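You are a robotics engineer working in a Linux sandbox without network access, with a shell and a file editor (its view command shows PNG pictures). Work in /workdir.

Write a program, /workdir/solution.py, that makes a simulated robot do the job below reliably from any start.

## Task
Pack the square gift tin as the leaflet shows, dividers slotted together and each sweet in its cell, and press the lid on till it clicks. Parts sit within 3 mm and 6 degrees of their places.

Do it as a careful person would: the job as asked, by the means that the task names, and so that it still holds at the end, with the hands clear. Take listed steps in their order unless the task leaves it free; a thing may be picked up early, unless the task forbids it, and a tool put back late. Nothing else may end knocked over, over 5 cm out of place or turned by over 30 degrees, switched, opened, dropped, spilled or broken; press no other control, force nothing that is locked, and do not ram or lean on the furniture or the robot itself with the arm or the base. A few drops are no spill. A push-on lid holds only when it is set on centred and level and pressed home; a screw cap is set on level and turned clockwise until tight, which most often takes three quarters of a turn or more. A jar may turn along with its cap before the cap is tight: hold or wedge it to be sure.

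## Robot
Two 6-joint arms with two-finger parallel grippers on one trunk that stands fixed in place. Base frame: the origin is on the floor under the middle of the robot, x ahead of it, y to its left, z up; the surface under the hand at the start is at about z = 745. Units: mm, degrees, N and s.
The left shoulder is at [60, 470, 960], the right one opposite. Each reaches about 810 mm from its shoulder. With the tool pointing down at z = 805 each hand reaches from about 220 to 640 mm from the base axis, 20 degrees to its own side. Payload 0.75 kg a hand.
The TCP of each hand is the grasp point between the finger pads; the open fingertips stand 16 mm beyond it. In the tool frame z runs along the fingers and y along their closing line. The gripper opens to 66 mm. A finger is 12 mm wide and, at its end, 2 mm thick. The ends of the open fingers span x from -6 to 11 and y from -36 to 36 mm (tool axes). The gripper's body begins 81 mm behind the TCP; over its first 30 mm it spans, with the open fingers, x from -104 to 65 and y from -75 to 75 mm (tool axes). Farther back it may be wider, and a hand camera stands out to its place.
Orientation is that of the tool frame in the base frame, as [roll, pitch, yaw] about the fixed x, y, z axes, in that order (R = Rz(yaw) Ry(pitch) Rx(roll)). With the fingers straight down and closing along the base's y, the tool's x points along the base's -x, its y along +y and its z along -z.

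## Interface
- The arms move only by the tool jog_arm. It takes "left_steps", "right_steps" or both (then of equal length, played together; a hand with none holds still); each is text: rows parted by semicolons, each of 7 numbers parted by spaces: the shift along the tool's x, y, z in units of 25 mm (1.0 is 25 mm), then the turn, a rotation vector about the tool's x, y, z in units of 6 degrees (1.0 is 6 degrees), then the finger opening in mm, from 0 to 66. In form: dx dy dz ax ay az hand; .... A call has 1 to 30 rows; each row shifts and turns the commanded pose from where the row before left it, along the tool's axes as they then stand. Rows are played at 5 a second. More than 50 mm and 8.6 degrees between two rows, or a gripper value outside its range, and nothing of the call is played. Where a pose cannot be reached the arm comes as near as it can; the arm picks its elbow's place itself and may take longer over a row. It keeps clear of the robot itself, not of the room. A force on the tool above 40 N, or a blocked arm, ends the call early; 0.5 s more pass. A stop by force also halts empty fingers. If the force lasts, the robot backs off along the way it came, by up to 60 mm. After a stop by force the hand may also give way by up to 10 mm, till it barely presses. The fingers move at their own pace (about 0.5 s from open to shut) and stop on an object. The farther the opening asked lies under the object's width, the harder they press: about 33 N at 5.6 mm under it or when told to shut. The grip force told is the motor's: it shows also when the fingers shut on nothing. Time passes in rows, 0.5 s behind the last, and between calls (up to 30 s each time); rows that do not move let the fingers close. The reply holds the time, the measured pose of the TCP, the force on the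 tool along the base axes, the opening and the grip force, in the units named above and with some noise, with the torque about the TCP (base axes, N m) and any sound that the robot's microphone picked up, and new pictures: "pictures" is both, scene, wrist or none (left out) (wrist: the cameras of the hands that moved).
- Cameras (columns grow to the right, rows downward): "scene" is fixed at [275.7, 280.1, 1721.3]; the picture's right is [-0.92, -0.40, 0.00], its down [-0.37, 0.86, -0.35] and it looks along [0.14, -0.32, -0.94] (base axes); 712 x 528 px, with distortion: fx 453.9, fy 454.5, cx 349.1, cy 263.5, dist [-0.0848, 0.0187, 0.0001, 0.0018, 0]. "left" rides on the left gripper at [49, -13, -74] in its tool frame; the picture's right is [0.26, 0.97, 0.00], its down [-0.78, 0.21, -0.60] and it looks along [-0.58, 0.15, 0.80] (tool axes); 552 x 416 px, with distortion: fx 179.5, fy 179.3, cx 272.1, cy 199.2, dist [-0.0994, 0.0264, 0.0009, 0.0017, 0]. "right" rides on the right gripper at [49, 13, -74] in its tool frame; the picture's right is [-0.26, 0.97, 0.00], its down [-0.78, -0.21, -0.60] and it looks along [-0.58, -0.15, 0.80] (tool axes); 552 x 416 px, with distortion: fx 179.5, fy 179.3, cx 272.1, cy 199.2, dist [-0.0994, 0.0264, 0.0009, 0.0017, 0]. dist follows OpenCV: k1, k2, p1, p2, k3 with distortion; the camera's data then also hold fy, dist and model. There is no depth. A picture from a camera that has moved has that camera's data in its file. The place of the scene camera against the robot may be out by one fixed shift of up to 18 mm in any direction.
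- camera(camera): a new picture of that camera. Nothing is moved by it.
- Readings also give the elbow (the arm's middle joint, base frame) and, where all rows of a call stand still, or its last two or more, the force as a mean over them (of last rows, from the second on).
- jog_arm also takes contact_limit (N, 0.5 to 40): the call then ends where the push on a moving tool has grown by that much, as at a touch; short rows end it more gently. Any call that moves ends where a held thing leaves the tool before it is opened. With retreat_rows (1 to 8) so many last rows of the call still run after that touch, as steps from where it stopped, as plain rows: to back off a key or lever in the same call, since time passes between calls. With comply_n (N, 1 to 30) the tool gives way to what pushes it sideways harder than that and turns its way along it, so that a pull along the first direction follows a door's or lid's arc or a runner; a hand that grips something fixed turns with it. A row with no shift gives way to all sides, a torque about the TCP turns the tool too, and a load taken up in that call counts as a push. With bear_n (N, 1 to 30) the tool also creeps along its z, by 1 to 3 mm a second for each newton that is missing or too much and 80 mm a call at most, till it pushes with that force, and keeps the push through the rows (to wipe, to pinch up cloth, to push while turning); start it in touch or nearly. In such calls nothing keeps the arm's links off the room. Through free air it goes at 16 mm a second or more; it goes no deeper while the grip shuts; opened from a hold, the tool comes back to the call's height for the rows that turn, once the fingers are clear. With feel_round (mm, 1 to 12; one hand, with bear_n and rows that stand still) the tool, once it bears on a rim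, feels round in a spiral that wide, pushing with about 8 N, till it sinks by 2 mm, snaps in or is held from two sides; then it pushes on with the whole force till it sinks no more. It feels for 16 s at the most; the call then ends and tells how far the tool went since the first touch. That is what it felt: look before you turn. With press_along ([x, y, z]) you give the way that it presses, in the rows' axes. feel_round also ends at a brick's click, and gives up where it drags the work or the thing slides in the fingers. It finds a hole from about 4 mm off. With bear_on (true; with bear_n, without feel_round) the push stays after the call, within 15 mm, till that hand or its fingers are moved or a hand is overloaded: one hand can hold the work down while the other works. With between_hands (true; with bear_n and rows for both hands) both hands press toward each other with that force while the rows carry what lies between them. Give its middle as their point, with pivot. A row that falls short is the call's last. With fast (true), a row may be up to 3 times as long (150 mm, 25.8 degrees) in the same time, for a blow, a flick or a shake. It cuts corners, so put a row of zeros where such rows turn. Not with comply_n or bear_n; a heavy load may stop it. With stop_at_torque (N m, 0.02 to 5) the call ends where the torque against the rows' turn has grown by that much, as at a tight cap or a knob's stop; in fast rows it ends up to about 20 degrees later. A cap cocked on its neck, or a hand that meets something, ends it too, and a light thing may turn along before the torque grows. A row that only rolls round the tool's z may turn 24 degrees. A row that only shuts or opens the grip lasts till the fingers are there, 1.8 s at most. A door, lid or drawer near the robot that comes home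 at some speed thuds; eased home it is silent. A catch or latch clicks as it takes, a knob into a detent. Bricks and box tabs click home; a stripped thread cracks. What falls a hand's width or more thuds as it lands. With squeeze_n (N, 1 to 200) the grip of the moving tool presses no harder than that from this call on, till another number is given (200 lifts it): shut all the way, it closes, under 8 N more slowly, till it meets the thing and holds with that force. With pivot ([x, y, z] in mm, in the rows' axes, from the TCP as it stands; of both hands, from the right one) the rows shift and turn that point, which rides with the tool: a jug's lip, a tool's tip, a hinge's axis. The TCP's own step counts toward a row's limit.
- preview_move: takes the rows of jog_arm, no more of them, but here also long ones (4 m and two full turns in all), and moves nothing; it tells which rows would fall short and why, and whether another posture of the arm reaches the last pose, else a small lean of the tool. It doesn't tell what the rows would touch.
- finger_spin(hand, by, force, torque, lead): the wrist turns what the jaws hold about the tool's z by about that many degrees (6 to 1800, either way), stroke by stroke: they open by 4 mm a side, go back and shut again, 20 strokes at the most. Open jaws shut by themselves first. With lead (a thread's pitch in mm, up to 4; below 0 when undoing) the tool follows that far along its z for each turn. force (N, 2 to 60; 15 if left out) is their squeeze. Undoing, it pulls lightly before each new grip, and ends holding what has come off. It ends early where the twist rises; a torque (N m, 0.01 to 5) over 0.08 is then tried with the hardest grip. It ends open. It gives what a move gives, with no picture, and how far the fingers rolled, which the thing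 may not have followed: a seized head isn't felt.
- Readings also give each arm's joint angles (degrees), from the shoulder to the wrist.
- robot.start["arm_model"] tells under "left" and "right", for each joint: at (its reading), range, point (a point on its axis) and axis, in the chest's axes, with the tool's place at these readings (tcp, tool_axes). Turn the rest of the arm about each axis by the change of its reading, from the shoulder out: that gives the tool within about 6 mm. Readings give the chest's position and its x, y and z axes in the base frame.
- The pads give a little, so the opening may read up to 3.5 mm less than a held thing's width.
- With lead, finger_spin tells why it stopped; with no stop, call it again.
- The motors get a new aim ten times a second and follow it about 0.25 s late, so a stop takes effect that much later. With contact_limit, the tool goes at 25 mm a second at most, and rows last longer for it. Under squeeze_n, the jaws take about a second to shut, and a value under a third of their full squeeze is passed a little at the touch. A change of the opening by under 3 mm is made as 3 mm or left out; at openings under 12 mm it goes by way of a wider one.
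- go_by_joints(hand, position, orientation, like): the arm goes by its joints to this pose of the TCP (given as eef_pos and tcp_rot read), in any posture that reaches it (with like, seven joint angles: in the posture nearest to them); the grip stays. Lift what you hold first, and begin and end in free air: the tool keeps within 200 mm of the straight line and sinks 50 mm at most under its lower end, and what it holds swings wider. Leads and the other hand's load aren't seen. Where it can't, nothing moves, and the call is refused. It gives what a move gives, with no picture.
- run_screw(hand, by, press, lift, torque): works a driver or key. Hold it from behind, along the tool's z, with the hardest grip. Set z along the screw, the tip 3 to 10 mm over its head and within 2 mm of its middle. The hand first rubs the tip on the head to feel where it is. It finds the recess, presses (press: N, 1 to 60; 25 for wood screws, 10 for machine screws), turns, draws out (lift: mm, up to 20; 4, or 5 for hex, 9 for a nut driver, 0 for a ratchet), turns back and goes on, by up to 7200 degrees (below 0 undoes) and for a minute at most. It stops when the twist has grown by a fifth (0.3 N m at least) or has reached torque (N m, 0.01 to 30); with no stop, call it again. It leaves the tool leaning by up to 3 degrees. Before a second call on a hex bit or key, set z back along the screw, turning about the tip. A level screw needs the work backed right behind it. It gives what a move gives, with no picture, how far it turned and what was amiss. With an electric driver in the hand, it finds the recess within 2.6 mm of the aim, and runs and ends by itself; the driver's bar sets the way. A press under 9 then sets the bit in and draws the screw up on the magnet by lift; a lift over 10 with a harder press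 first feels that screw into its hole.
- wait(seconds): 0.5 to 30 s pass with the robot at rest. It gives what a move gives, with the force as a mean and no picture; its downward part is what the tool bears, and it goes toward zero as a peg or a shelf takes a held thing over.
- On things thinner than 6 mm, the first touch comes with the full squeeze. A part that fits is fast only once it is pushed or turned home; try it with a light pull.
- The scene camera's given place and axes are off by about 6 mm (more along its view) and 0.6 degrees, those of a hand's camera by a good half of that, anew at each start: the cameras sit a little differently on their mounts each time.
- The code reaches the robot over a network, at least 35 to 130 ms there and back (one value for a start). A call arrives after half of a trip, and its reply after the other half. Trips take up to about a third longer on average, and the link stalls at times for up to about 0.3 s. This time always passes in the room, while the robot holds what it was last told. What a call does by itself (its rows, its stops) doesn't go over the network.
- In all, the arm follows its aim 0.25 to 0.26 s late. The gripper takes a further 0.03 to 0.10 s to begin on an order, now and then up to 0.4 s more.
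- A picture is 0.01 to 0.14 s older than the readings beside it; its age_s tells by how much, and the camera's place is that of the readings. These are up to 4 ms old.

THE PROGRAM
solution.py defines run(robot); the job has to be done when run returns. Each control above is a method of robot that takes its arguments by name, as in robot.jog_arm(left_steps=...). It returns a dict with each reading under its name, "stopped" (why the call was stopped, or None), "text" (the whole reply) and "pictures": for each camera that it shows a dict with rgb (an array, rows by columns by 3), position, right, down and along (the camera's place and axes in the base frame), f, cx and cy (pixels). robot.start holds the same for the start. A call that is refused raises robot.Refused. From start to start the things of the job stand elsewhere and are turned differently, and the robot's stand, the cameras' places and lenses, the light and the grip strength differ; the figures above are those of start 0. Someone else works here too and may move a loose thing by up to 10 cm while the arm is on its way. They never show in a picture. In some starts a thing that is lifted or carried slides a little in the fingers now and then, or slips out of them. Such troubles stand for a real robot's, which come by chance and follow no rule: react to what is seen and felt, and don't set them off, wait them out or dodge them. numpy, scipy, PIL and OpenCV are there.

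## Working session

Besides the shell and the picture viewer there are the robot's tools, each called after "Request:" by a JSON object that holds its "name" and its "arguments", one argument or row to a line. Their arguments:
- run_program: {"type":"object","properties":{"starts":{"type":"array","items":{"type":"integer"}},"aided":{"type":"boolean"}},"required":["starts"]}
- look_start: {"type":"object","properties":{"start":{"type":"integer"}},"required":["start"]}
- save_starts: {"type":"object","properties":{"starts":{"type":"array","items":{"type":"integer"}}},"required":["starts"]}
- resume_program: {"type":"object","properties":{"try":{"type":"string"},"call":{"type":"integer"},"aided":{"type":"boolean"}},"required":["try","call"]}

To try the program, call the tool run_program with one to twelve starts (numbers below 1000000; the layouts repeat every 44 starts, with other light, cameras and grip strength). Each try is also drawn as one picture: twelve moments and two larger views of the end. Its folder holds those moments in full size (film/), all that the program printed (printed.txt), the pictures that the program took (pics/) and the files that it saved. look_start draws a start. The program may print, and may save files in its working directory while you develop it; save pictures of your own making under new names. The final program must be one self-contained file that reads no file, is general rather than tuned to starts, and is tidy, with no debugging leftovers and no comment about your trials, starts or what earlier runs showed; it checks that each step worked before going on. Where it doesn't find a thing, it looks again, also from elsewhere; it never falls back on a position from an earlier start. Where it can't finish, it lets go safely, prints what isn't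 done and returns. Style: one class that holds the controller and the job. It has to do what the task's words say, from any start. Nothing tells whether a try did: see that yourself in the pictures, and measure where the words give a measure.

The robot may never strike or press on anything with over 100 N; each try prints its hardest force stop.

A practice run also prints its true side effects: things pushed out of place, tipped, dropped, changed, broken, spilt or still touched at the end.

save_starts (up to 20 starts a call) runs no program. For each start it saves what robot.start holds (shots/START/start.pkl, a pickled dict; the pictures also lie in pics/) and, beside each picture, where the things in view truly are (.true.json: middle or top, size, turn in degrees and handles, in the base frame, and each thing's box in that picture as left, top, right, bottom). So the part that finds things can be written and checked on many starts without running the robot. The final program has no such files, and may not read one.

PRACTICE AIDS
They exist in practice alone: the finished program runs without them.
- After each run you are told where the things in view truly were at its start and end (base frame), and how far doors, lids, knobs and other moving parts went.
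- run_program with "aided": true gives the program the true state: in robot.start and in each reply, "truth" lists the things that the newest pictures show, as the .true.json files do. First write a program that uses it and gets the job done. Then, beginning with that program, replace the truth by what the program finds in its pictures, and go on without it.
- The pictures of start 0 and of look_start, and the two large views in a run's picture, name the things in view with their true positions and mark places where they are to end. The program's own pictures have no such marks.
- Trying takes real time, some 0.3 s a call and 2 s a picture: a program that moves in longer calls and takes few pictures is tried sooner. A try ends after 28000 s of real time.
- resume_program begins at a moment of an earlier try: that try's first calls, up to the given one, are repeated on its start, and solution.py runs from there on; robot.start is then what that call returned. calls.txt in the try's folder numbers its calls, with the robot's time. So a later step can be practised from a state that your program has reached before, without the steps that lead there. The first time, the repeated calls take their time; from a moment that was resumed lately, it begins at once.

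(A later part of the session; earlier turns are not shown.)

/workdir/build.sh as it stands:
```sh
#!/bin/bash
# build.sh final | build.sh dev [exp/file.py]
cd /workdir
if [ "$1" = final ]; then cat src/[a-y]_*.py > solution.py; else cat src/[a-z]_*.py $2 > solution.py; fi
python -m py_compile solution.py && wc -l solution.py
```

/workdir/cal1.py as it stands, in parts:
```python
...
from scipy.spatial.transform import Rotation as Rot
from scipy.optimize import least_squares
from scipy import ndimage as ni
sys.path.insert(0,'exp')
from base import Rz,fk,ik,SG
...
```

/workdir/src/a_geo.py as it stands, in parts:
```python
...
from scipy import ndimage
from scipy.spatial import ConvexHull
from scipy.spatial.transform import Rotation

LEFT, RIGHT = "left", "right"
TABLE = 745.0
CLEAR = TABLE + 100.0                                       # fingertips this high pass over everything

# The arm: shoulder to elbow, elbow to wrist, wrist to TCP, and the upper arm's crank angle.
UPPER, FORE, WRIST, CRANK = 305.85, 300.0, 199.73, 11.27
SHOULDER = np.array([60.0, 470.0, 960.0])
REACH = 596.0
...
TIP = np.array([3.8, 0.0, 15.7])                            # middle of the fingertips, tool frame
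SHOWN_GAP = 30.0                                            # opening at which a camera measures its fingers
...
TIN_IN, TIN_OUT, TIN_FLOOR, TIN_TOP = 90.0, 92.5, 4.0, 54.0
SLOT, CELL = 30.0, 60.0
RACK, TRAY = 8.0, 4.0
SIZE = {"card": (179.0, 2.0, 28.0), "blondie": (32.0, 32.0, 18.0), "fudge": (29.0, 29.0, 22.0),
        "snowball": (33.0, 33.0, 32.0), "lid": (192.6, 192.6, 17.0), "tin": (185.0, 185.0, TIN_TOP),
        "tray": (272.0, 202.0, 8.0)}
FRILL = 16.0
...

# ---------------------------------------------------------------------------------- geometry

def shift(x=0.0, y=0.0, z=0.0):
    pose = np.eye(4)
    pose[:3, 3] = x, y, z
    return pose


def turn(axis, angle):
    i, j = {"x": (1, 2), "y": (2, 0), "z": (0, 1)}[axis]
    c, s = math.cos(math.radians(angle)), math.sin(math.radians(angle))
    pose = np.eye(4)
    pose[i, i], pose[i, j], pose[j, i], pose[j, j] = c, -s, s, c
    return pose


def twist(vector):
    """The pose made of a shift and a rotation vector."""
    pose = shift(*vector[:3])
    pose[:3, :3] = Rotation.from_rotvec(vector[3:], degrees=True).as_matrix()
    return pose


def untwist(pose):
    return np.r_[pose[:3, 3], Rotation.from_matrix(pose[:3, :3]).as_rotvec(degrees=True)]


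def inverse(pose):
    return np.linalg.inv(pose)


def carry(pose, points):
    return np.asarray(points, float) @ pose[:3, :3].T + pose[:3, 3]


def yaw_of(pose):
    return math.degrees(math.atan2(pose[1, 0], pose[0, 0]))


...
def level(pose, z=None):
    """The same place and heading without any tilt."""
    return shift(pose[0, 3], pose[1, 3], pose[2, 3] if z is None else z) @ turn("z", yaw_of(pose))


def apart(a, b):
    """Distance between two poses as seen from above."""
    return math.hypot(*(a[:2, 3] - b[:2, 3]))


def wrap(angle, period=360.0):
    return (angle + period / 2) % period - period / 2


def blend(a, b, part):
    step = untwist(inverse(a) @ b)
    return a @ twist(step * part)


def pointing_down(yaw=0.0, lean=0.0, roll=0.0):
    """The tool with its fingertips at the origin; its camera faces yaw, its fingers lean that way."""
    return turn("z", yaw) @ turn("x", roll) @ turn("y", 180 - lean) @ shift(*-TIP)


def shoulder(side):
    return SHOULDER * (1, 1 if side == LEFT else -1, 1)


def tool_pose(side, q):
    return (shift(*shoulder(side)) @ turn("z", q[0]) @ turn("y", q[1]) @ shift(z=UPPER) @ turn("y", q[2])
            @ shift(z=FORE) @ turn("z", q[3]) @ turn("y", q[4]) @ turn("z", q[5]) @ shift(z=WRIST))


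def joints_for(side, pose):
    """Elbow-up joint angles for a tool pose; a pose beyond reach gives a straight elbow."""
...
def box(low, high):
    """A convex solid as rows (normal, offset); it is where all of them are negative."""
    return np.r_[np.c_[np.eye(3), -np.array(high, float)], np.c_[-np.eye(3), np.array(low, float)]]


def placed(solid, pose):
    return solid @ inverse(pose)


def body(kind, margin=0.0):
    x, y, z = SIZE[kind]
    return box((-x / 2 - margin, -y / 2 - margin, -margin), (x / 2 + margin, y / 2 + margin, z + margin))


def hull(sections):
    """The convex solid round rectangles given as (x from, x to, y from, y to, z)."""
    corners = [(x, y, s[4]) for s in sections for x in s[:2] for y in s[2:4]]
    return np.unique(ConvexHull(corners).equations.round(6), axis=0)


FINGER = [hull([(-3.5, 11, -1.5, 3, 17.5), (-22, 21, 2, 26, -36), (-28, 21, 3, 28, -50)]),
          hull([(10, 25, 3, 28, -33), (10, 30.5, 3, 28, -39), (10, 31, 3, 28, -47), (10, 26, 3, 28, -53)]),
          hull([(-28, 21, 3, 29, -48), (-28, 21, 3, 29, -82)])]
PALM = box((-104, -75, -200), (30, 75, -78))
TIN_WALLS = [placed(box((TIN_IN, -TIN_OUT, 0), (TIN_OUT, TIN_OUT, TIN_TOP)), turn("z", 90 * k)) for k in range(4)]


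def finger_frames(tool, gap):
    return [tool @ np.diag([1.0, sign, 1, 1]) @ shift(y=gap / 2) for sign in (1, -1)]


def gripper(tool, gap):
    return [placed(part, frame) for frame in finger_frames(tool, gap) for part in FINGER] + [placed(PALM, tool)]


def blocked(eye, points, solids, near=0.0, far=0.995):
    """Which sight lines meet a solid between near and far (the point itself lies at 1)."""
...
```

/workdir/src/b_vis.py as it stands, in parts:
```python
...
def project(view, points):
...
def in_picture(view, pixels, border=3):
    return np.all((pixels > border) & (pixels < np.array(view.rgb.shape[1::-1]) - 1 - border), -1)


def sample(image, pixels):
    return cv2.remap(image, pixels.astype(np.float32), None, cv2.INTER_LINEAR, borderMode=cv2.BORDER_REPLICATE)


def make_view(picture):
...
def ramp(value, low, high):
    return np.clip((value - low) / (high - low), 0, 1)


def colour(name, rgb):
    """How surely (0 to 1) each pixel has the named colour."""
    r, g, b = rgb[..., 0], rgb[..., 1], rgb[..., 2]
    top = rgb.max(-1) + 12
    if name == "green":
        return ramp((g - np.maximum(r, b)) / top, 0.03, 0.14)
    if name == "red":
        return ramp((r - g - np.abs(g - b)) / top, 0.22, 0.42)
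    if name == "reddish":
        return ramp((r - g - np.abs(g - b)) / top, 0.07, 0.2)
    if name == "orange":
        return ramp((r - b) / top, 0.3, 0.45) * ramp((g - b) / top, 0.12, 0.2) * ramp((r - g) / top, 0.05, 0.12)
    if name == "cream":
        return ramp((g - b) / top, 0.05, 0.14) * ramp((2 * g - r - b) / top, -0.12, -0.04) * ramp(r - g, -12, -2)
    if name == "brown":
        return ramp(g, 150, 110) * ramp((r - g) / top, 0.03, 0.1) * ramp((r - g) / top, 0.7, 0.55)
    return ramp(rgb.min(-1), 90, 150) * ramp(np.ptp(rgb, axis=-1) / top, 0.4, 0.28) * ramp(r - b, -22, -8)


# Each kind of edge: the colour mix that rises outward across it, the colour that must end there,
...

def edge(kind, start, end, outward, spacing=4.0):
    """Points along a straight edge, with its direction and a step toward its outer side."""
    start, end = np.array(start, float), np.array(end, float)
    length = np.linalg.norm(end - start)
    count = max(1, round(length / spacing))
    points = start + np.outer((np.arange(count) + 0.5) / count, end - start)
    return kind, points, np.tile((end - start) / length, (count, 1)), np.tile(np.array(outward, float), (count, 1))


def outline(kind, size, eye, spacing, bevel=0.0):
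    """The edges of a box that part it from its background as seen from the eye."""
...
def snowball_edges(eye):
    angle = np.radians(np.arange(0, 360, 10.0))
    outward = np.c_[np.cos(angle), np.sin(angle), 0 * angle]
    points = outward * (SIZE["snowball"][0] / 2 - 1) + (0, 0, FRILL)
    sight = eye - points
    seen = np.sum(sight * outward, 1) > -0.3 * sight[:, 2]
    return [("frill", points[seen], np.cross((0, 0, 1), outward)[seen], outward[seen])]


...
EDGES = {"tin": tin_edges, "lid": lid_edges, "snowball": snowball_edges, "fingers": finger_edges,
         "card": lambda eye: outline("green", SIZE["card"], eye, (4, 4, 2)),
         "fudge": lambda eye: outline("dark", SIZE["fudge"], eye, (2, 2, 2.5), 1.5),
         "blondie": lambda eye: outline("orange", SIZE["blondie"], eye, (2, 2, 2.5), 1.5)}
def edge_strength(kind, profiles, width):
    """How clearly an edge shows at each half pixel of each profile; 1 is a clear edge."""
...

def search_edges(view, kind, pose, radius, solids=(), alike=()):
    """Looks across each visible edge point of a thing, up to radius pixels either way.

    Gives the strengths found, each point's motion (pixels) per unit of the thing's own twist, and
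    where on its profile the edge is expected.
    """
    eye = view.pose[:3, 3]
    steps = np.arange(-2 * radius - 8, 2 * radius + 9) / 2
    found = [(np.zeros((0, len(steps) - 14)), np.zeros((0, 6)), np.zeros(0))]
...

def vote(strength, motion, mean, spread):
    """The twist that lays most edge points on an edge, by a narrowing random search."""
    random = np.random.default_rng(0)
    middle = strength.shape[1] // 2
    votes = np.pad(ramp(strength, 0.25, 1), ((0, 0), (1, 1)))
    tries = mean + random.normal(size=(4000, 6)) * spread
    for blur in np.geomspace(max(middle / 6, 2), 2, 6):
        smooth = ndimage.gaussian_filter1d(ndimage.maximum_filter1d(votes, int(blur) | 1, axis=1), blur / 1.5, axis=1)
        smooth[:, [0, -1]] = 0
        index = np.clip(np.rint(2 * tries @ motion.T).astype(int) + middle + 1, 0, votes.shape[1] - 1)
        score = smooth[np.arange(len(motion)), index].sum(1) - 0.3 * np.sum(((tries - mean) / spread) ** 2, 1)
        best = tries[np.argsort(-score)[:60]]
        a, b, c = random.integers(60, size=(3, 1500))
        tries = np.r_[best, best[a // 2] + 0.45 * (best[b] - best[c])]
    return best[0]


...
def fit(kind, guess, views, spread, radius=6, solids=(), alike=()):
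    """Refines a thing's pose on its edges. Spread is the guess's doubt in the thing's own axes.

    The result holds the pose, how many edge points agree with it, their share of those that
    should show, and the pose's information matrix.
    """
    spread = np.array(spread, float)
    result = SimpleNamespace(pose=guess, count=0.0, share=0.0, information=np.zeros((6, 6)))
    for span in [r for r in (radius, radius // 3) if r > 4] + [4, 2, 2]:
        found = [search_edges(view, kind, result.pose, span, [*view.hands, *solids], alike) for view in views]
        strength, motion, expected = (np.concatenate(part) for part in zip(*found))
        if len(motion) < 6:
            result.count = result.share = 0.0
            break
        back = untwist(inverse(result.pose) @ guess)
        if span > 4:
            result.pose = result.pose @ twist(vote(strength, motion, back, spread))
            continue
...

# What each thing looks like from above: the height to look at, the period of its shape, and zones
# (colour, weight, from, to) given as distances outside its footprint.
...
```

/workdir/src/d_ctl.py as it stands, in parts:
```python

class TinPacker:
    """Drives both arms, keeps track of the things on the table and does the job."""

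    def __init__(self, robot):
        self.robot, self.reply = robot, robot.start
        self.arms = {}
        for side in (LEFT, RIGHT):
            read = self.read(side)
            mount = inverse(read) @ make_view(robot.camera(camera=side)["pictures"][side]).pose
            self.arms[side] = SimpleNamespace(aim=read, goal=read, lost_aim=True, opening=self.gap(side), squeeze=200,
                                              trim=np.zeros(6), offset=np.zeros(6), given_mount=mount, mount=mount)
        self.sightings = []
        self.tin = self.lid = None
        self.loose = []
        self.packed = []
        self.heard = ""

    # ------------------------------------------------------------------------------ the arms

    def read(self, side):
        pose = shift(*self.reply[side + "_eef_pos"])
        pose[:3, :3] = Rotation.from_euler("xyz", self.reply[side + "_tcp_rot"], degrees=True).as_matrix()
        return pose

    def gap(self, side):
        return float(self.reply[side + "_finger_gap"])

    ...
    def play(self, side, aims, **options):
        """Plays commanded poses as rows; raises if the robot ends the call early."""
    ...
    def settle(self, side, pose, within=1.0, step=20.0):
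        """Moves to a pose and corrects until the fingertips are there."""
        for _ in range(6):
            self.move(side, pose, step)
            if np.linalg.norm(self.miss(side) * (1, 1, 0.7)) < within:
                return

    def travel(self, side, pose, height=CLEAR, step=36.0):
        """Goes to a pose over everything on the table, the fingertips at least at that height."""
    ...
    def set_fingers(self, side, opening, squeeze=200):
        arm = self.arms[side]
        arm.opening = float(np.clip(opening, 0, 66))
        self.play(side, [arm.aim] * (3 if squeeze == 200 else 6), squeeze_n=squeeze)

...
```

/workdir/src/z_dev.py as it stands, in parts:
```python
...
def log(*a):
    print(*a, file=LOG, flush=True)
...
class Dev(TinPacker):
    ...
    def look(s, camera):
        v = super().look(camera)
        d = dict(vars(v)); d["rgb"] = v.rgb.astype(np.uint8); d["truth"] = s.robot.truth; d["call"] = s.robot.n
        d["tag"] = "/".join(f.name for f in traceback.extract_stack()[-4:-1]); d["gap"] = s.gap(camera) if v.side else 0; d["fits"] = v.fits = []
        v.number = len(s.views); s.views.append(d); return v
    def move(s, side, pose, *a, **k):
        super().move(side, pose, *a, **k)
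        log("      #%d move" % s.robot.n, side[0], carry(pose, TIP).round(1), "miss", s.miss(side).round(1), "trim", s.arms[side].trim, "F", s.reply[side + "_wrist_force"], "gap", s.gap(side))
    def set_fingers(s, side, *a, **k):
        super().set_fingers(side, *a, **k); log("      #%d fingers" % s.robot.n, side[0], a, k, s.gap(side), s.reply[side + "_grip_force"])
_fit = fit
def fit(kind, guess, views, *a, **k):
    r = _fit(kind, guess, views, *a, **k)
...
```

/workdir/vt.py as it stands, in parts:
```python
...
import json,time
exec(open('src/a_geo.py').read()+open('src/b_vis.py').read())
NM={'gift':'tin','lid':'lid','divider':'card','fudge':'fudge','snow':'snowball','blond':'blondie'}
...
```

View /workdir/v/a.png

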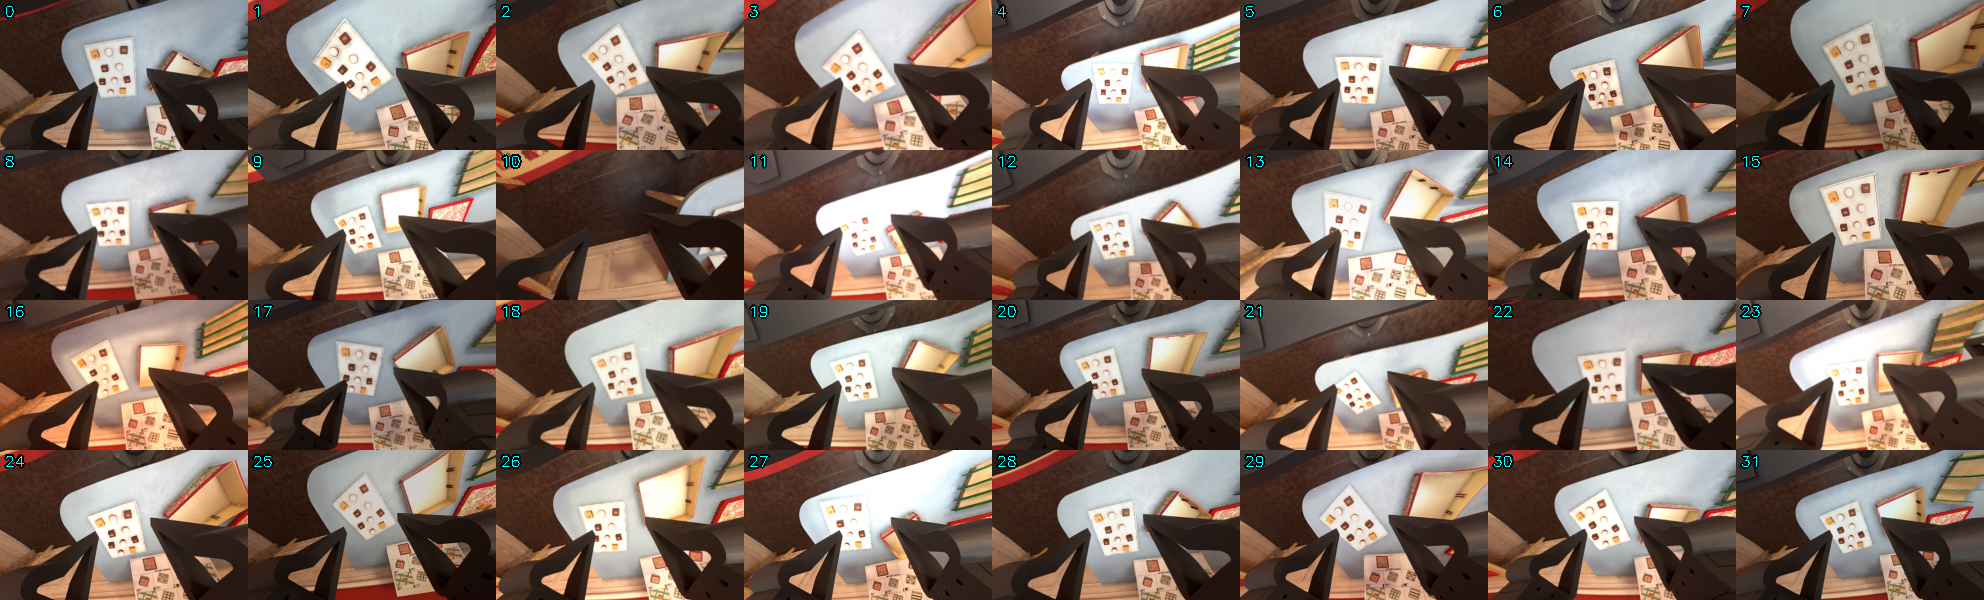

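```bash
cd /workdir && python - <<'E'
s=open('src/a_geo.py').read()
s=s.replace("from scipy.spatial import ConvexHull\n","from scipy.optimize import least_squares\nfrom scipy.spatial import ConvexHull, distance\n")
s=s.replace('LEFT, RIGHT = "left", "right"\n','LEFT, RIGHT = "left", "right"\nOTHER, SIGN = {LEFT: RIGHT, RIGHT: LEFT}, {LEFT: 1, RIGHT: -1}\n')
s=s.replace("SHOULDER * (1, 1 if side == LEFT else -1, 1)","SHOULDER * (1, SIGN[side], 1)")
s=s.replace("UPPER, FORE, WRIST, CRANK = 305.85, 300.0, 199.73, 11.27","UPPER, FORE, WRIST = 305.85, 300.0, 199.73").replace(", and the upper arm's crank angle.",".")
a=s.index("SIZE = {"); b=s.index("# -------")
s=s[:a]+'''SIZE = {"tin": (185.0, 185.0, TIN_TOP), "lid": (192.6, 192.6, 17.0), "card": (179.0, 2.4, 28.0),
        "blondie": (32.0, 32.0, 18.0), "fudge": (29.0, 29.0, 21.0), "snowball": (33.0, 33.0, 32.0)}
PERIOD = {"tin": 90, "lid": 90, "card": 180, "blondie": 90, "fudge": 90, "snowball": 15}
FOOT = {"tin": 0.0, "lid": 0.0, "card": 8.0, "blondie": 4.0, "fudge": 4.0, "snowball": 4.0}   # on rack or tray
FRILL_RADIUS, FRILL_TOP = 15.3, 16.6
LID_PRINT, LID_BEAD, KNOB_TOP = 83.4, 2.5, 44.0


'''+s[b:]
s=s.replace("RACK, TRAY = 8.0, 4.0\n","")
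s=s.replace('''def blend(''','''def turned_like(pose, model, period):
    """Of the poses that a symmetric thing cannot tell apart, the one nearest to the model."""
    return pose @ turn("z", period * round(yaw_of(inverse(pose) @ model) / period))


def blend(''')
s=s.replace('''hull([(10, 25, 3, 28, -33), (10, 30.5, 3, 28, -39), (10, 31, 3, 28, -47), (10, 26, 3, 28, -53)]),''','''hull([(10, 22, 3, 28, -33), (10, 27.5, 3, 28, -39), (10, 29, 3, 29, -48), (10, 26, 3, 30, -57)]),''')
s=s.replace('''

def finger_frames''','''
RACK = box((-67, -30, -8), (67, 30, 7))


def finger_frames''').replace("for k in range(4)]\n\nRACK","for k in range(4)]\nRACK")
s=s.replace('''def hull(sections):
    """The convex solid round rectangles given as (x from, x to, y from, y to, z)."""
    corners = [(x, y, s[4]) for s in sections for x in s[:2] for y in s[2:4]]
    return np.unique(ConvexHull(corners).equations.round(6), axis=0)
''','''def corners(*sections):
    """The corners of rectangles given as (x from, x to, y from, y to, z)."""
    return np.array([(x, y, s[4]) for s in sections for x in s[:2] for y in s[2:4]], float)


def hull(sections):
    return np.unique(ConvexHull(corners(*sections)).equations.round(6), axis=0)
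''')
open('src/a_geo.py','w').write(s)

s=open('src/b_vis.py').read()
a=s.index("def colour(name"); b=s.index("def edge(kind")
s=s[:a]+'''def colour(name, rgb):
    """How surely (0 to 1) each pixel has the named colour."""
    r, g, b = np.moveaxis(rgb / (rgb.max(-1, keepdims=True) + 12), -1, 0)
    if name == "green":
        return ramp(g - np.maximum(r, b), 0.03, 0.14)
    if name == "red":
        return ramp(r - g - np.abs(g - b), 0.22, 0.42)
    return ramp(g - b, 0.05, 0.14) * ramp(2 * g - r - b, -0.12, -0.04) * ramp(r - g, -0.05, -0.01)


# Each kind of edge: the colour mix that rises outward across it, the colour that must end there,
# and the rise that counts as a clear edge.
EDGE_KINDS = {"rim": ((1, -2, 1), None, 24), "floor": ((0, 0, -1), None, 20), "red": ((-1, 2, -1), None, 40),
              "frill": ((0.3, -1.3, 0.4), None, 20), "dark": ((0.3, 0.4, 0.3), None, 40),
              "green": ((0.8, 0, 0.2), "green", 24), "orange": ((-0.55, 0, 1), None, 36),
              "brown": ((-0.3, 1, 0.1), None, 32)}


'''+s[b:]
s=s.replace('points = outward * (SIZE["snowball"][0] / 2 - 1) + (0, 0, FRILL)','points = outward * FRILL_RADIUS + (0, 0, FRILL_TOP)')
s=s.replace('outline("dark", SIZE["fudge"]','outline("brown", SIZE["fudge"]')
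a=s.index("def search_edges("); b=s.index("def vote(")
s=s[:a]+'''def visible_edges(view, kind, pose, solids=(), alike=()):
    """The edge points of a thing that no solid hides and that lie on no like-coloured one, by kind of edge.

    Each has its pixel, the edge's direction and outward normal there, the width of the band
    outside it, and its motion along the normal per unit of the thing's own twist.
    """
    eye = view.pose[:3, 3]
    edges = sorted(EDGES[kind](carry(inverse(pose), eye)), key=lambda e: e[0])
    for name, group in itertools.groupby(edges, key=lambda e: e[0]):
        points, along, outward = (np.concatenate(part) for part in list(zip(*group))[1:])
        world = carry(pose, points)
        pixels = project(view, world)
        seen = in_picture(view, pixels) & ~blocked(eye, world, [*view.hands, *solids])
        seen &= ~blocked(eye, world, alike, 0, 9)
        if seen.any():
            points, along, outward, pixels = points[seen], along[seen], outward[seen], pixels[seen]
            flow = np.stack([project(view, carry(pose, points + 0.1 * axis)) - pixels for axis in np.eye(3)], -1) * 10
            tangent = np.einsum("nij,nj->ni", flow, along)
            tangent /= np.linalg.norm(tangent, axis=1, keepdims=True) + 1e-9
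            normal = tangent[:, ::-1] * (1, -1)
            width = np.einsum("ni,nij,nj->n", normal, flow, outward)
            normal *= np.where(width < 0, -1, 1)[:, None]
            pull = np.einsum("ni,nij->nj", normal, flow)
            yield SimpleNamespace(name=name, pixels=pixels, tangent=tangent, normal=normal, width=np.abs(width),
                                  motion=np.c_[pull, np.radians(np.cross(points, pull))])


def search_edges(view, kind, pose, radius, solids, alike):
    """Looks across each visible edge point, up to radius pixels either way.

    Gives the strengths found, each point's motion and where on its profile the edge is expected.
    """
    steps = np.arange(-2 * radius - 8, 2 * radius + 9) / 2
    found = [(np.zeros((0, len(steps) - 14)), np.zeros((0, 6)), np.zeros(0))]
    for part in visible_edges(view, kind, pose, solids, alike):
        line = part.pixels[:, None] + part.normal[:, None] * steps[:, None]
        profiles = np.mean([sample(view.rgb, line + k * part.tangent[:, None]) for k in (-1.5, -0.5, 0.5, 1.5)], 0)
        found.append((edge_strength(part.name, profiles, part.width)[:, 7:-7], part.motion,
                      np.where((part.name == "rim") & (part.width < 2.6), part.width / 2, 0)))
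    return [np.concatenate(part) for part in zip(*found)]


'''+s[b:]
s=s.replace("search_edges(view, kind, result.pose, span, [*view.hands, *solids], alike)","search_edges(view, kind, result.pose, span, solids, alike)")
a=s.index("# What each thing looks like from above")
s=s[:a]+'''# What each thing looks like from above: the height to look at, the score that is worth a closer look,
# and zones (feature, weight, from, to) given as distances outside its footprint.
LOOKS = {"tin": (TIN_TOP, 0.1, [("rim", 0.7, -4, 4), ("cream", 0.3, -22, -5), ("cream", -0.4, 6, 16),
                                ("rim", -1.0, -93, -9)]),
         "lid": (17, 0.4, [("red", 0.8, -10, -1), ("red", -0.8, 6, 16), ("rim", 0.5, -96, -14)]),
         "card": (22, 0.35, [("green", 1, -2, 1.5), ("green", -0.7, 12, 22), ("red", -1, -2, 20)]),
         "fudge": (16, 0.55, [("dark", 1, -8, -1), ("dark", -1, 8, 14)]),
         "blondie": (13, 0.5, [("orange", 1, -16, -1), ("orange", -1, 7, 13)]),
         "snowball": (FRILL_TOP, 0.25, [("line", 1, -2, 2), ("line", -1, -17, -7), ("line", -0.5, 9, 14),
                                        ("dark", -2, -17, -5), ("orange", -2, -17, 0)])}


def features(view, pixels, pitch):
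    """Maps (0 to 1) of what marks the things, on a level plane whose points show at these pixels."""
    smooth = cv2.GaussianBlur(view.rgb, (0, 0), 0.6)
    redness = smooth @ np.float32([1, -2, 1]) / (cv2.dilate(smooth[..., 0], np.ones((5, 5))) + 40)
    thin = cv2.morphologyEx(np.maximum(redness, -0.03), cv2.MORPH_TOPHAT, np.ones((9, 9)))
    rgb = sample(view.rgb, pixels)
    r, g, b = np.moveaxis(rgb / (cv2.medianBlur(np.uint8(rgb), int(80 / pitch) | 1) + np.float32(8)), -1, 0)
    line = cv2.morphologyEx(g, cv2.MORPH_BLACKHAT, cv2.getStructuringElement(cv2.MORPH_ELLIPSE, (7, 7)))
    maps = {name: colour(name, rgb) for name in ("green", "red", "cream")}
    maps.update(rim=sample(cv2.dilate(ramp(thin, 0.06, 0.16), np.ones((2, 2))), pixels), line=ramp(line, 0.04, 0.16),
                dark=ramp(g, 0.8, 0.62) * ramp(g - b, 0.22, 0.12), orange=ramp(g - b, 0.08, 0.18) * ramp(r, 0.4, 0.55))
    return maps


def find(kind, view, area, count=1, solids=(), foot=None):
    """The likeliest places of a kind of thing within an area (x from, x to, y from, y to), best first."""
    height, least, zones = LOOKS[kind]
    length, width, _ = SIZE[kind]
    pitch = 3.0 if width > 100 else 1.5
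    foot = TABLE + (FOOT[kind] if foot is None else foot)
    extent = math.ceil((math.hypot(length, width) / 2 + 22) / pitch)
    xs, ys = (np.arange(low - extent * pitch, high + extent * pitch, pitch) for low, high in (area[:2], area[2:]))
    plane = np.stack(np.meshgrid(xs, ys, [foot + height], indexing="ij"), -1)[:, :, 0]
    pixels = project(view, plane)
    free = ~blocked(view.pose[:3, 3], plane[::3, ::3].reshape(-1, 3), [*view.hands, *solids])
    free = np.kron(free.reshape(plane[::3, ::3].shape[:2]), np.ones((3, 3)))[:len(xs), :len(ys)]
    seen = in_picture(view, pixels) * free
    maps = {name: np.float32(feature * seen) for name, feature in features(view, pixels, pitch).items()}
    grid = np.stack(np.meshgrid(*[np.arange(-extent, extent + 1) * pitch] * 2, indexing="ij"), -1)
    best, heading = np.full(seen.shape, -9.0), np.zeros(seen.shape)
    for yaw in range(0, PERIOD[kind], 3 if length > 100 else 15):
        local = np.abs(grid @ turn("z", yaw)[:2, :2])
        outside = np.hypot(*local.T) - length / 2 if kind == "snowball" else (local - (length / 2, width / 2)).max(-1)
        kernels = {}
        for name, weight, low, high in zones:
            zone = (outside >= low) & (outside <= high)
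            kernels[name] = kernels.get(name, 0) + weight * zone / zone.sum()
        score = sum(cv2.filter2D(maps[name], -1, np.float32(kernel)) for name, kernel in kernels.items())
        heading[score > best] = yaw
        best = np.maximum(best, score)
    best, heading, plane = (part[extent:-extent, extent:-extent] for part in (best, heading, plane))
    places = []
    while len(places) < count and best.max() > least:
        at = np.unravel_index(best.argmax(), best.shape)
        places.append((best[at], shift(*plane[at][:2], foot) @ turn("z", heading[at])))
        best[overlaps(kind, places[-1][1], plane)] = -9
    return places


def overlaps(kind, pose, points):
    """Whether a thing of the same kind at these points would be the one at this pose."""
    local = np.abs(carry(inverse(pose), points))
    return (local[..., 0] < 0.85 * SIZE[kind][0]) & (local[..., 1] < max(0.85 * SIZE[kind][1], 24))


def marks(view, pose, points, step, solids=()):
    """Colours at those points of a thing that show, and on both sides of each, one step away."""
    world = carry(pose, np.array(points, float) + np.multiply.outer((0, 1, -1), step)[:, None])
    pixels = project(view, world)
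    hidden = blocked(view.pose[:3, 3], world.reshape(-1, 3), [*view.hands, *solids]).reshape(3, -1)
    return np.log(sample(view.rgb, pixels) + 20)[:, np.all(in_picture(view, pixels) & ~hidden, 0)]


def guide_evidence(view, tin):
    """Above zero where the dark guides show on the walls that this pose of the tin puts them on."""
    points = list(itertools.product((-86, 86), (-33, -27, 27, 33), (12, 18, 24, 30)))
    here, *beside = marks(view, tin, points, (0, 19, 0), [placed(wall, tin) for wall in TIN_WALLS])[..., 1]
    return float(np.sum(np.clip(np.min(beside, 0) - here, 0, 0.4) - 0.15))


def notches(view, card):
    """How much the card's top edge differs at the slots from the edge beside them, for each slot that shows."""
    found = []
    for slot in (-SLOT, SLOT):
        points = list(itertools.product(slot + np.arange(-3, 4), [0], (25, 28)))
        here, before, after = marks(view, card, points, (9, 0, 0))
        if len(here) == len(points):
            change = np.linalg.norm(here - (before + after) / 2, axis=1) - np.linalg.norm(before - after, axis=1) / 2
            found.append(np.sort(change)[-4:].mean())
    return found


def table_edge(view, known):
    """The x of the table's front edge, which is known to lie before that x."""
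    xs = np.arange(known + 12, 130, -2.0)
    plane = np.stack(np.meshgrid(xs, np.arange(-160, 161, 8.0), [TABLE], indexing="ij"), -1)[:, :, 0]
    pixels = project(view, plane)
    seen = in_picture(view, pixels) & ~blocked(view.pose[:3, 3], plane.reshape(-1, 3), view.hands).reshape(len(xs), -1)
    blue = np.log(sample(view.rgb, pixels)[..., 2] + 20)
    for row in range(6, len(xs)):
        both = seen[row] & seen[row - 6]
        if both.sum() < 8 or np.mean(blue[row - 6, both] - blue[row, both] > 0.25) > 0.7:
            return xs[row]
    return known
'''
open('src/b_vis.py','w').write(s)
E
cat > src/c_plan.py <<'E'


# ---------------------------------------------------------------------------------- planning

# How each thing is held: height of the hold over its foot, how far the fingertips reach beyond
# the hold, its width there, and the squeeze (soft food dents from 7 N on).
HOLDS = {"tin": SimpleNamespace(height=32.0, depth=0.0, width=2.5, squeeze=200),
         "lid": SimpleNamespace(height=36.0, depth=9.0, width=27.0, squeeze=200),
         "card": SimpleNamespace(height=14.0, depth=0.0, width=2.4, squeeze=200),
         "blondie": SimpleNamespace(height=9.5, depth=0.0, width=32.0, squeeze=4),
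         "fudge": SimpleNamespace(height=12.5, depth=0.0, width=29.0, squeeze=4),
         "snowball": SimpleNamespace(height=16.0, depth=4.0, width=32.0, squeeze=4)}
LET_GO = 5.0                        # by so much the fingers open in a cell
HOVER = TABLE + TIN_TOP + 16.0      # a carried thing's foot stays this high
FINGER_ENDS = corners((-1.3, 8.9, 0, 0.6, 15.7)), corners((-15.9, 17, 4.1, 19.1, -25))
HAND = np.r_[corners((-104, 65, -75, 75, -81), (-50, 50, -50, 50, -200), (0, 0, -36, 36, 16)), [(85, 0, -70)]]


def reachable(side, pose):
    wrist = pose[:3, 3] - WRIST * pose[:3, 2]
    if not 230 < np.linalg.norm(wrist - shoulder(side)) < REACH or pose[0, 3] < 245:
        return False
    q = joints_for(side, pose)
    return abs(q[3]) < 95 and 16 < q[4] < 118 and abs(q[5]) < 155


def lookout(side, x, y, way):
    """A tool pose whose camera sees that spot of the table from so far, clear of the fingers."""
    outward = math.degrees(math.atan2(*((x, y, 0) - shoulder(side))[1::-1]))
    for lean in range(8, 60, 4):
        pose = shift(x, y, TABLE) @ turn("z", outward) @ turn("y", 180 - lean) @ shift(0.14 * way - 49, 0, 74 - way)
        pose = shift(z=max(0, CLEAR - carry(pose, TIP)[2])) @ pose
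        if reachable(side, pose):
            return pose
    return None


def viewpoints(side, camera, mount, gap, things, solids=(), other=None):
    """Tool poses from which the hand's camera measures these things (kind, pose) well, best first.

    They keep clear of the other hand, if its tool pose is given.
    """
    random = np.random.default_rng(1)
    middle = things[0][1][:3, 3] * (1, 1, 0) + (0, 0, TABLE + TIN_TOP)
    doubt = np.diag(np.array([3.0, 3, 3, 2, 2, 2]) ** -2)
    found = []
    for _ in range(6000):
        around, slant, way, swing, lean, spin = random.uniform((60, 0, 160, -50, 0, -130), (300, 62, 330, 50, 42, 130))
        eye = middle + way * (turn("z", around) @ turn("y", slant))[:3, 2]
        outward = math.degrees(math.atan2(*(eye - shoulder(side))[1::-1]))
        tool = (shift(*eye) @ turn("z", outward + swing) @ turn("y", 180 - lean) @ turn("z", spin)
                @ shift(*-mount[:3, 3]))
        hand = carry(tool, HAND)
        x, y, z = carry(inverse(tool @ mount), middle)
        if not (abs(x) < z and -z < y < -0.1 * z and hand[:, 2].min() > CLEAR and hand[:, 0].max() < middle[0] + 130):
            continue
        if not reachable(side, tool):
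            continue
        if other is not None and (distance.cdist(hand, carry(other, HAND)).min() < 110 or apart(tool, other) < 150
                                  or SIGN[side] * (tool[1, 3] - other[1, 3]) < 60):
            continue
        view = SimpleNamespace(**{**vars(camera), "pose": tool @ mount, "hands": gripper(tool, gap)})
        worth = 0.0
        for kind, pose in things:
            motion = np.concatenate([np.zeros((1, 6))] + [e.motion for e in visible_edges(view, kind, pose, solids)])
            worth += np.linalg.slogdet(motion.T @ motion + doubt)[1] + 3 * math.log(len(motion))
        found.append((worth, tool))
        if len(found) == 300:
            break
    return [tool for _, tool in sorted(found, key=lambda item: -item[0])]


def varied(side, poses, count, known):
    """Picks the poses whose joint angles differ most from each other and from the known ones."""
    joints = np.array([joints_for(side, pose) for pose in poses])
    weights, chosen, known = (2, 1, 1, 1, 1, 0.5), [], list(known)
    for _ in range(count):
        index = distance.cdist(joints * weights, np.array(known) * weights).min(1).argmax() if known else 0
        known.append(joints[index])
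        chosen.append(poses[index])
    return chosen


def finger_room(tool, gap, cell):
    """Least distance of the fingers from the tin's rim and from the dividers round a cell, in the tin's frame."""
    low, high = (np.concatenate([carry(frame, end) for frame in finger_frames(tool, gap)]) for end in FINGER_ENDS)
    at_rim, at_dividers = (low + (high - low) * ((z - low[:, 2:]) / (high - low)[:, 2:])
                           for z in (TIN_TOP, TIN_FLOOR + SIZE["card"][2]))
    return min(TIN_IN - np.abs(at_rim[:, :2]).max(), SLOT - 1.2 - np.abs(at_dividers - cell[:3, 3])[:, :2].max())


def grips(kind):
    """Ways to hold a thing: a cost, and the tool's pose in the thing's frame."""
    hold = HOLDS[kind]
    spots = {"tin": [shift(x, y) for x in (-50, -25, 0, 25, 50) for y in (-91.2, 91.2)],
             "lid": [turn("z", yaw) for yaw in range(0, 90, 15)]}.get(kind, [np.eye(4)])
    rolls = (0, -4, 4, -7, 7) if kind in ("fudge", "snowball") else (0,)
    for spot, lean, roll in itertools.product(spots, range(-8, 41 if kind == "lid" else 33, 4), rolls):
        grip = spot @ shift(z=hold.height) @ pointing_down(0, lean, roll) @ shift(z=hold.depth)
        yield ((lean - 3) / 10) ** 2 + (roll / 7) ** 2 + (spot[0, 3] / 40) ** 2, grip


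def strain(side, kind, pose, grip, tin):
    """What it costs a hand to hold a thing at this pose, infinite where it cannot."""
    tool = pose @ grip
    if not (reachable(side, tool) and reachable(side, shift(z=max(20, HOVER - pose[2, 3])) @ tool)):
        return math.inf
    near_tin = apart(pose, tin) < 230 and kind != "lid"
    if carry(tool, HAND[:4])[:, 2].min() < TABLE + (TIN_TOP + 4 if near_tin else 30):
        return math.inf
    q = joints_for(side, tool)
    cost = (q[5] / 110) ** 4 + (q[3] / 70) ** 2 + 8 / q[2] + 8 / q[4]
    if HOLDS[kind].squeeze < 7 and apart(pose, tin) < 100:
        room = finger_room(inverse(tin) @ tool, HOLDS[kind].width + LET_GO, inverse(tin) @ pose)
        cost += math.inf if room < -2.5 else 0.6 * max(0, 3 - room) ** 2
    return cost


def plan(side, kind, source, target, tin):
    """The easiest way for a hand to take a thing from one pose to another, or None."""
    turns = [turn("z", angle) for angle in range(0, 360, PERIOD[kind])]
    best = None
    for cost, grip in sorted(grips(kind), key=lambda item: item[0]):
        if best and cost > best.cost:
            break
        take, put = (np.array([strain(side, kind, pose @ way, grip, tin) for way in turns]) for pose in (source, target))
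        first, last = [(take + put).argmin()] * 2 if kind == "tin" else (take.argmin(), put.argmin())
        cost += take[first] + put[last]
        if cost < (best.cost if best else math.inf):
            best = SimpleNamespace(side=side, cost=cost, grip=grip, take=turns[first], put=turns[last])
    return best


def border(pose, length, width):
    """Points all round a rectangle."""
    x, y = np.linspace(-length / 2, length / 2, 20), np.linspace(-width / 2, width / 2, 20)
    return carry(pose, [(a, b, 0) for a, b in [*itertools.product(x, y[[0, -1]]), *itertools.product(x[[0, -1]], y)]])


def tin_spots(tin, obstacles, edge_x):
    """Free spots to slide the tin to, those that serve both arms best first."""
    def room(pose):
        outline_x = carry(pose, corners((-TIN_OUT, TIN_OUT, -TIN_OUT, TIN_OUT, 0)))[:, 0]
        sides = np.abs(carry(inverse(pose), obstacles)[:, :2]).max(1).min(initial=500) - TIN_OUT
        return np.array([sides - 14, outline_x.min() - edge_x - 2, 0.5 * (tin[0, 3] - pose[0, 3]) + 8
                         - 0.3 * abs(pose[1, 3] - tin[1, 3])])

    def cost(pose):
        left, right = (math.hypot(*(pose[:3, 3] - shoulder(side))[:2]) for side in (LEFT, RIGHT))
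        return ((max(0, left - 565) / 16) ** 2 + (max(0, right - 520) / 30) ** 2
                + (wrap(yaw_of(pose), 90) / 25) ** 2 + apart(pose, tin) / 150)

    square_up = np.clip(-wrap(yaw_of(tin), 90), -24, 24)
    spots = [shift(x, y) @ tin @ turn("z", square_up * part)
             for x in range(-260, 1, 10) for y in range(-200, 201, 10) for part in (0, 0.5, 1)]
    needed = np.minimum(room(tin) - 1, 0)
    for spot in sorted(spots, key=cost):
        if all(np.all(room(blend(tin, spot, part)) >= needed) for part in np.linspace(1, 0.1, 10)):
            yield spot


def explain(sightings, mounts):
    """The joint offsets, camera mounts and places of the tin that agree best with all sightings.

    A sighting holds what one hand's camera saw of its own fingers (stay None) or of the tin during
    one of its stays at one place.
    """
    places = {seen.stay: level(seen.pose, TABLE) for seen in sightings if seen.stay is not None}
    doubt = np.array([1, 1, 1, 2.5, 2.5, 2.5, 3.5, 3.5, 3.5, 0.35, 0.35, 0.35])

    def model(x):
        hands = dict(zip(mounts, x[:24].reshape(2, 12) * doubt))
        return SimpleNamespace(offset={side: part[:6] for side, part in hands.items()},
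                               mount={side: mounts[side] @ twist(part[6:]) for side, part in hands.items()},
                               tin={stay: places[stay] @ shift(a, b) @ turn("z", c)
                                    for stay, (a, b, c) in zip(places, x[24:].reshape(-1, 3))})

    def errors(x):
        now, parts = model(x), [x[:24], x[24:] / 100]
        for seen in sightings:
            pose = now.mount[seen.side] @ seen.from_camera
            if seen.stay is not None:
                pose = inverse(now.tin[seen.stay]) @ tool_pose(seen.side, seen.joints + now.offset[seen.side]) @ pose
            parts.append(seen.weight @ untwist(pose))
        return np.concatenate(parts)

    solution = least_squares(errors, np.zeros(24 + 3 * len(places)), method="lm", ftol=1e-4)
    return model(solution.x), 2 * solution.cost

E
cat > src/e_see.py <<'E'

    # --------------------------------------------------------------------- finding the things

    def park(self, side):
        pose = shift(360, SIGN[side] * 430, 1000) @ pointing_down(-SIGN[side] * 30, 5)
        if np.linalg.norm((self.tool(side) - pose)[:3, 3]) > 30:
            self.travel(side, pose)

    def look_around(self, side, spots):
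        """Pictures of one spot (x, y, distance) after another."""
        for spot in spots:
            pose = lookout(side, *spot)
            if pose is not None:
                self.park(OTHER[side])
                self.travel(side, pose)
                yield self.look(side)

    def contents(self, tin, kinds=tuple(SIZE)):
        """What is in the tin, as solids."""
        return [placed(body(kind, 1.5), tin @ place) for kind, place in self.packed if kind in kinds]

    def carried(self):
        return [placed(body(arm.load, 2), self.tool(side) @ arm.hold) for side, arm in self.arms.items() if arm.load]

    def spot_tin(self, view):
        """Measures the tin in a picture that shows most of it: where it was last, or anywhere else."""
        def guesses():
            if self.tin is not None:
                yield self.tin
            for _, pose in find("tin", view, (280, 740, -300, 300), 2, self.carried()):
                yield pose if self.tin is None else turned_like(pose, self.tin, 90)

        for guess in guesses():
            seen = fit("tin", guess, [view], (8, 8, 6, 2.5, 2.5, 3), 14, self.contents(guess) + self.carried())
            if seen.count > 100 and seen.share > 0.74:
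                return seen
        return None

    def find_tin(self, side):
        near = [] if self.tin is None else [(*self.tin[:2, 3], 330)]
        spots = near + [(470, 0, 400), (470, 120, 380), (470, -120, 380), (590, 0, 380), (380, 0, 340)]
        overview = [self.look("scene")] if self.tin is None else []
        for view in itertools.chain(overview, self.look_around(side, spots)):
            seen = self.spot_tin(view)
            if seen:
                self.tin = level(seen.pose @ shift(z=TIN_TOP), TABLE)
                return
        raise RuntimeError("the tin is not to be seen")

    def learn(self, view, seen, stays):
        """Adds a sighting to the calibration, under the first of these stays of the tin that explains it."""
        doubt = np.diag([0.35, 0.35, 0.35, 0.12, 0.12, 0.12] if stays[0] is not None else [0.1] * 3 + [0.3] * 3) ** 2
        weight = np.linalg.cholesky(inverse(inverse(seen.information + 1e-4 * np.eye(6)) + doubt)).T
        for stay in stays:
            sighting = SimpleNamespace(side=view.side, joints=view.joints, pose=seen.pose, stay=stay, weight=weight,
                                       from_camera=inverse(view.pose) @ seen.pose)
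            model, misfit = explain(self.sightings + [sighting], {s: arm.given_mount for s, arm in self.arms.items()})
            if misfit < self.misfit + 45:
                self.sightings.append(sighting)
                self.misfit = misfit
                for side, arm in self.arms.items():
                    arm.offset, arm.mount = model.offset[side], model.mount[side]
                if stay is not None:
                    self.stay, self.tin = stay, model.tin[stay]
                return True
        return False

    def find_fingers(self, side):
        """Finds how the camera sits on the hand, from the fingers in its picture."""
        self.set_fingers(side, SHOWN_GAP)
        for view in self.look_around(side, [(x, SIGN[side] * y, 330) for x, y in ((440, 300), (480, 200), (400, 100))]):
            view.hands = []
            seen = fit("fingers", view.tool, [view], (3.5, 3.5, 3.5, 0.4, 0.4, 0.4), 20)
            if seen.share > 0.8 and self.learn(view, seen, [None]):
                self.set_fingers(side, 0)
                return
        raise RuntimeError(f"the {side} camera does not show its fingers")

    def calibrate(self, side, count):
        """Sights the tin from several sides; gives the evidence that its x axis runs from guide to guide."""
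        arm, evidence = self.arms[side], 0.0
        self.park(OTHER[side])
        for _ in range(4):
            good = viewpoints(side, arm.camera, arm.mount, 0, [("tin", self.tin)])
            known = [seen.joints for seen in self.sightings if seen.side == side and seen.stay == self.stay]
            for pose in varied(side, good[:len(good) // 3 + 1], count, known):
                self.travel(side, pose)
                view = self.look(side)
                seen = self.spot_tin(view)
                if seen and self.learn(view, seen, [self.stay, self.stay + 1]):
                    evidence += guide_evidence(view, seen.pose) - guide_evidence(view, seen.pose @ turn("z", 90))
                    count -= 1
            if count <= 1:
                return evidence
            self.find_tin(side)
        raise RuntimeError(f"the {side} camera cannot measure the tin")

    def surroundings(self, kind, pose):
        """The solids that may hide a thing at this pose, and those that look like it."""
        solids = [placed(wall, self.tin) for wall in TIN_WALLS]
        if kind != "card":
            return solids + self.contents(self.tin, [other for other in SIZE if other != kind]), []
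        alike = self.contents(self.tin, ["card"])
        alike += [placed(body(kind, 1.5), thing.pose) for thing in self.loose
                  if thing.kind == kind and not overlaps(kind, pose, thing.pose[:3, 3])]
        in_rack = apart(pose, self.tin) > 120 and pose[2, 3] < TABLE + FOOT[kind] + 4
        return solids + [placed(RACK, pose)] * int(in_rack), alike

    def measure(self, kind, guess, views, spread, radius):
        """A thing's pose near the guess, or None if the pictures do not bear it out."""
        seen = fit(kind, guess, views, spread, radius, *self.surroundings(kind, guess))
        least = {"lid": 50, "card": 35}.get(kind, 10)
        return seen if seen.count >= least and seen.share > (0.45 if kind in ("card", "snowball") else 0.6) else None

    def take_stock(self, side, wanted, spots):
        """Looks from one spot after another until it has found the wanted number of each kind of thing."""
        self.loose = [thing for thing in self.loose if thing.kind not in wanted]
        self.set_fingers(side, 0)
        tin = [placed(body("tin", 4), self.tin)]
        for view in self.look_around(side, spots):
            x, y, _ = carry(view.tool, (0, 0, view.tool[2, 3] - TABLE))
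            span = view.pose[2, 3] - TABLE
            area = (max(self.edge + 10, x - span), min(860, x + span), y - span, y + span)
            for kind, count in wanted.items():
                for score, guess in find(kind, view, area, count + 1, tin):
                    seen = self.measure(kind, guess, [view], (8 if kind == "card" else 3, 3, 1, 0.3, 0.3, 4), 7)
                    if not seen:
                        continue
                    same = [t for t in self.loose if t.kind == kind and overlaps(kind, t.pose, seen.pose[:3, 3])]
                    if all(score * seen.share > thing.merit for thing in same):
                        self.loose = [thing for thing in self.loose if not any(thing is old for old in same)]
                        self.loose.append(SimpleNamespace(kind=kind, pose=seen.pose, merit=score * seen.share))
            self.loose.sort(key=lambda thing: -thing.merit)
            if all(sum(thing.merit > LOOKS[kind][1] for thing in self.stock(kind)) >= count
                   for kind, count in wanted.items()):
                break
        self.loose = [thing for kind in SIZE for thing in self.stock(kind)[:wanted.get(kind)]]

    def stock(self, kind):
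        return [thing for thing in self.loose if thing.kind == kind]
E
cat > src/f_job.py <<'E'

    # -------------------------------------------------------------------------------- the job

    def prepare(self):
        """Calibrates both hands, finds the things and slides the tin to where both hands reach into it."""
        for side in (LEFT, RIGHT):
            self.park(side)
        self.find_tin(LEFT)
        for side, wanted in ((RIGHT, {"fudge": 4, "blondie": 2}), (LEFT, {"card": 4, "lid": 1})):
            self.find_fingers(side)
            self.calibrate(side, 5)
            self.take_stock(side, wanted, SURVEY[side])
        self.draw_tin()
        if sum(self.calibrate(side, 5) for side in (RIGHT, LEFT)) < 0:
            self.tin = self.tin @ turn("z", 90)

    def draw_tin(self):
        obstacles = [np.zeros((0, 3))] + [border(lid.pose, 194, 194) for lid in self.stock("lid")]
        obstacles += [border(card.pose, 182, 24) for card in self.stock("card")]
        sweets = [thing.pose[:2, 3] for kind in ("fudge", "blondie") for thing in self.stock(kind)]
        if sweets:
            middle, size, angle = cv2.minAreaRect(np.float32(sweets))
            self.tray = shift(*middle, TABLE) @ turn("z", angle)
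            obstacles.append(border(self.tray, size[0] + 82, size[1] + 82))
        obstacles = np.concatenate(obstacles)
        self.edge = np.r_[obstacles, border(self.tin, 186, 186)][:, 0].min()
        for view in self.look_around(LEFT, [(self.edge - 20, 0, 330)]):
            self.edge = table_edge(view, self.edge)
        for spot in itertools.islice(tin_spots(self.tin, obstacles, self.edge), 20):
            ways = [way for way in (plan(side, "tin", self.tin, spot, self.tin) for side in (LEFT, RIGHT)) if way]
            if apart(spot, self.tin) < 15:
                return
            if ways:
                break
        else:
            return
        way = min(ways, key=lambda way: way.cost)
        side, grip = way.side, way.take @ way.grip
        self.park(OTHER[side])
        self.set_fingers(side, 24)
        self.travel(side, shift(z=45) @ self.tin @ grip)
        self.settle(side, self.tin @ grip, 2)
        self.set_fingers(side, 0)
        self.move(side, spot @ grip, 10)
        self.tin, self.stay = spot, self.stay + 1
        self.set_fingers(side, 24)
        self.move(side, shift(z=60) @ self.tool(side))
        self.set_fingers(side, 0)

    def run(self):
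        self.prepare()
E
python - <<'E'
s=open('/workdir/src/d_ctl.py').read()
a=s.index("            read = self.read(side)\n"); b=s.index("    # ------------------------------------------------------------------------------ the arms")
s=s[:a]+'''            read, camera = self.read(side), make_view(robot.camera(camera=side)["pictures"][side])
            mount = inverse(read) @ camera.pose
            self.arms[side] = SimpleNamespace(aim=read, goal=read, lost_aim=True, opening=self.gap(side),
                                              trim=np.zeros(6), offset=np.zeros(6), camera=camera,
                                              given_mount=mount, mount=mount, load=None, hold=None)
        self.sightings, self.misfit, self.stay = [], 0.0, 0
        self.tin, self.tray, self.edge = None, None, 240.0
        self.loose, self.packed = [], []
        self.heard = ""

'''+s[b:]
s=s.replace('''
class TinPacker:''','''
# Spots (x, y, distance) from which each hand looks over its half of the table.
SURVEY = {LEFT: [(400, 300, 330), (620, 300, 380), (420, 170, 280), (420, 440, 280), (620, 120, 340), (700, 450, 340)],
          RIGHT: [(470, -250, 360), (400, -170, 280), (540, -170, 280), (540, -340, 280), (400, -340, 280)]}


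class TinPacker:''')
s=s.replace('''        arm.opening = float(np.clip(opening, 0, 66))
        self.play(side, [arm.aim] * (3 if squeeze == 200 else 6), squeeze_n=squeeze)''','''        if opening != arm.opening:
            arm.opening = float(np.clip(opening, 0, 66))
            self.play(side, [arm.aim] * (3 if squeeze == 200 else 6), squeeze_n=squeeze)''')
open('/workdir/src/d_ctl.py','w').write(s)
s=open('/workdir/src/z_dev.py').read()
s=s.replace("_fit = fit\n",'''    def learn(s, view, seen, stays):
        m = s.misfit; ok = super().learn(view, seen, stays); a = s.arms[view.side]
        log("   learn", view.side, ok, "stay", s.stay, "+%.1f" % (s.misfit - m), a.offset, untwist(inverse(a.given_mount) @ a.mount)); return ok
    def calibrate(s, *a):
        r = super().calibrate(*a); log("  calibrated", a, "guides %.1f" % r, s.tin[:3, 3], "%.1f" % yaw_of(s.tin)); return r
    def take_stock(s, *a):
        super().take_stock(*a); log("  stock", [(t.kind, t.pose[:2, 3].round().tolist(), round(yaw_of(t.pose)), round(float(t.merit), 2)) for t in s.loose if t.kind in a[1]])
    def draw_tin(s):
        t = s.tin; super().draw_tin(); log("  drew tin", t[:2, 3], "%.1f" % yaw_of(t), "->", s.tin[:2, 3], "%.1f" % yaw_of(s.tin), "edge", s.edge)
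_plan = plan
def plan(side, kind, source, target, tin):
    r = _plan(side, kind, source, target, tin)
    if r: log("    plan", side, kind, source[:2, 3].round(), target[:2, 3].round(), "cost %.1f lean %.0f roll %.0f" % (r.cost, np.degrees(np.arcsin(r.grip[2, 0])), np.degrees(np.arcsin(r.grip[2, 1]))), "yaw %.0f -> %.0f" % (yaw_of(source @ r.take), yaw_of(target @ r.put)))
    return r
_fit = fit
''')
open('/workdir/src/z_dev.py','w').write(s)
E
./build.sh dev; python -c "
exec(open('solution.py').read().split('# ---- dev')[0])
print(pointing_down(0,20).round(2)); print(lookout(LEFT,400,300,330).round(2))"
```

```text
1117 solution.py
[[-0.94  0.    0.34 -1.8 ]
 [ 0.    1.    0.    0.  ]
 [-0.34  0.   -0.94 16.05]
 [ 0.    0.    0.    1.  ]]
[[-8.9000e-01  4.5000e-01  1.2000e-01  3.7061e+02]
 [ 4.4000e-01  8.9000e-01 -6.0000e-02  3.1469e+02]
 [-1.4000e-01  0.0000e+00 -9.9000e-01  9.9890e+02]
 [ 0.0000e+00  0.0000e+00  0.0000e+00  1.0000e+00]]
```

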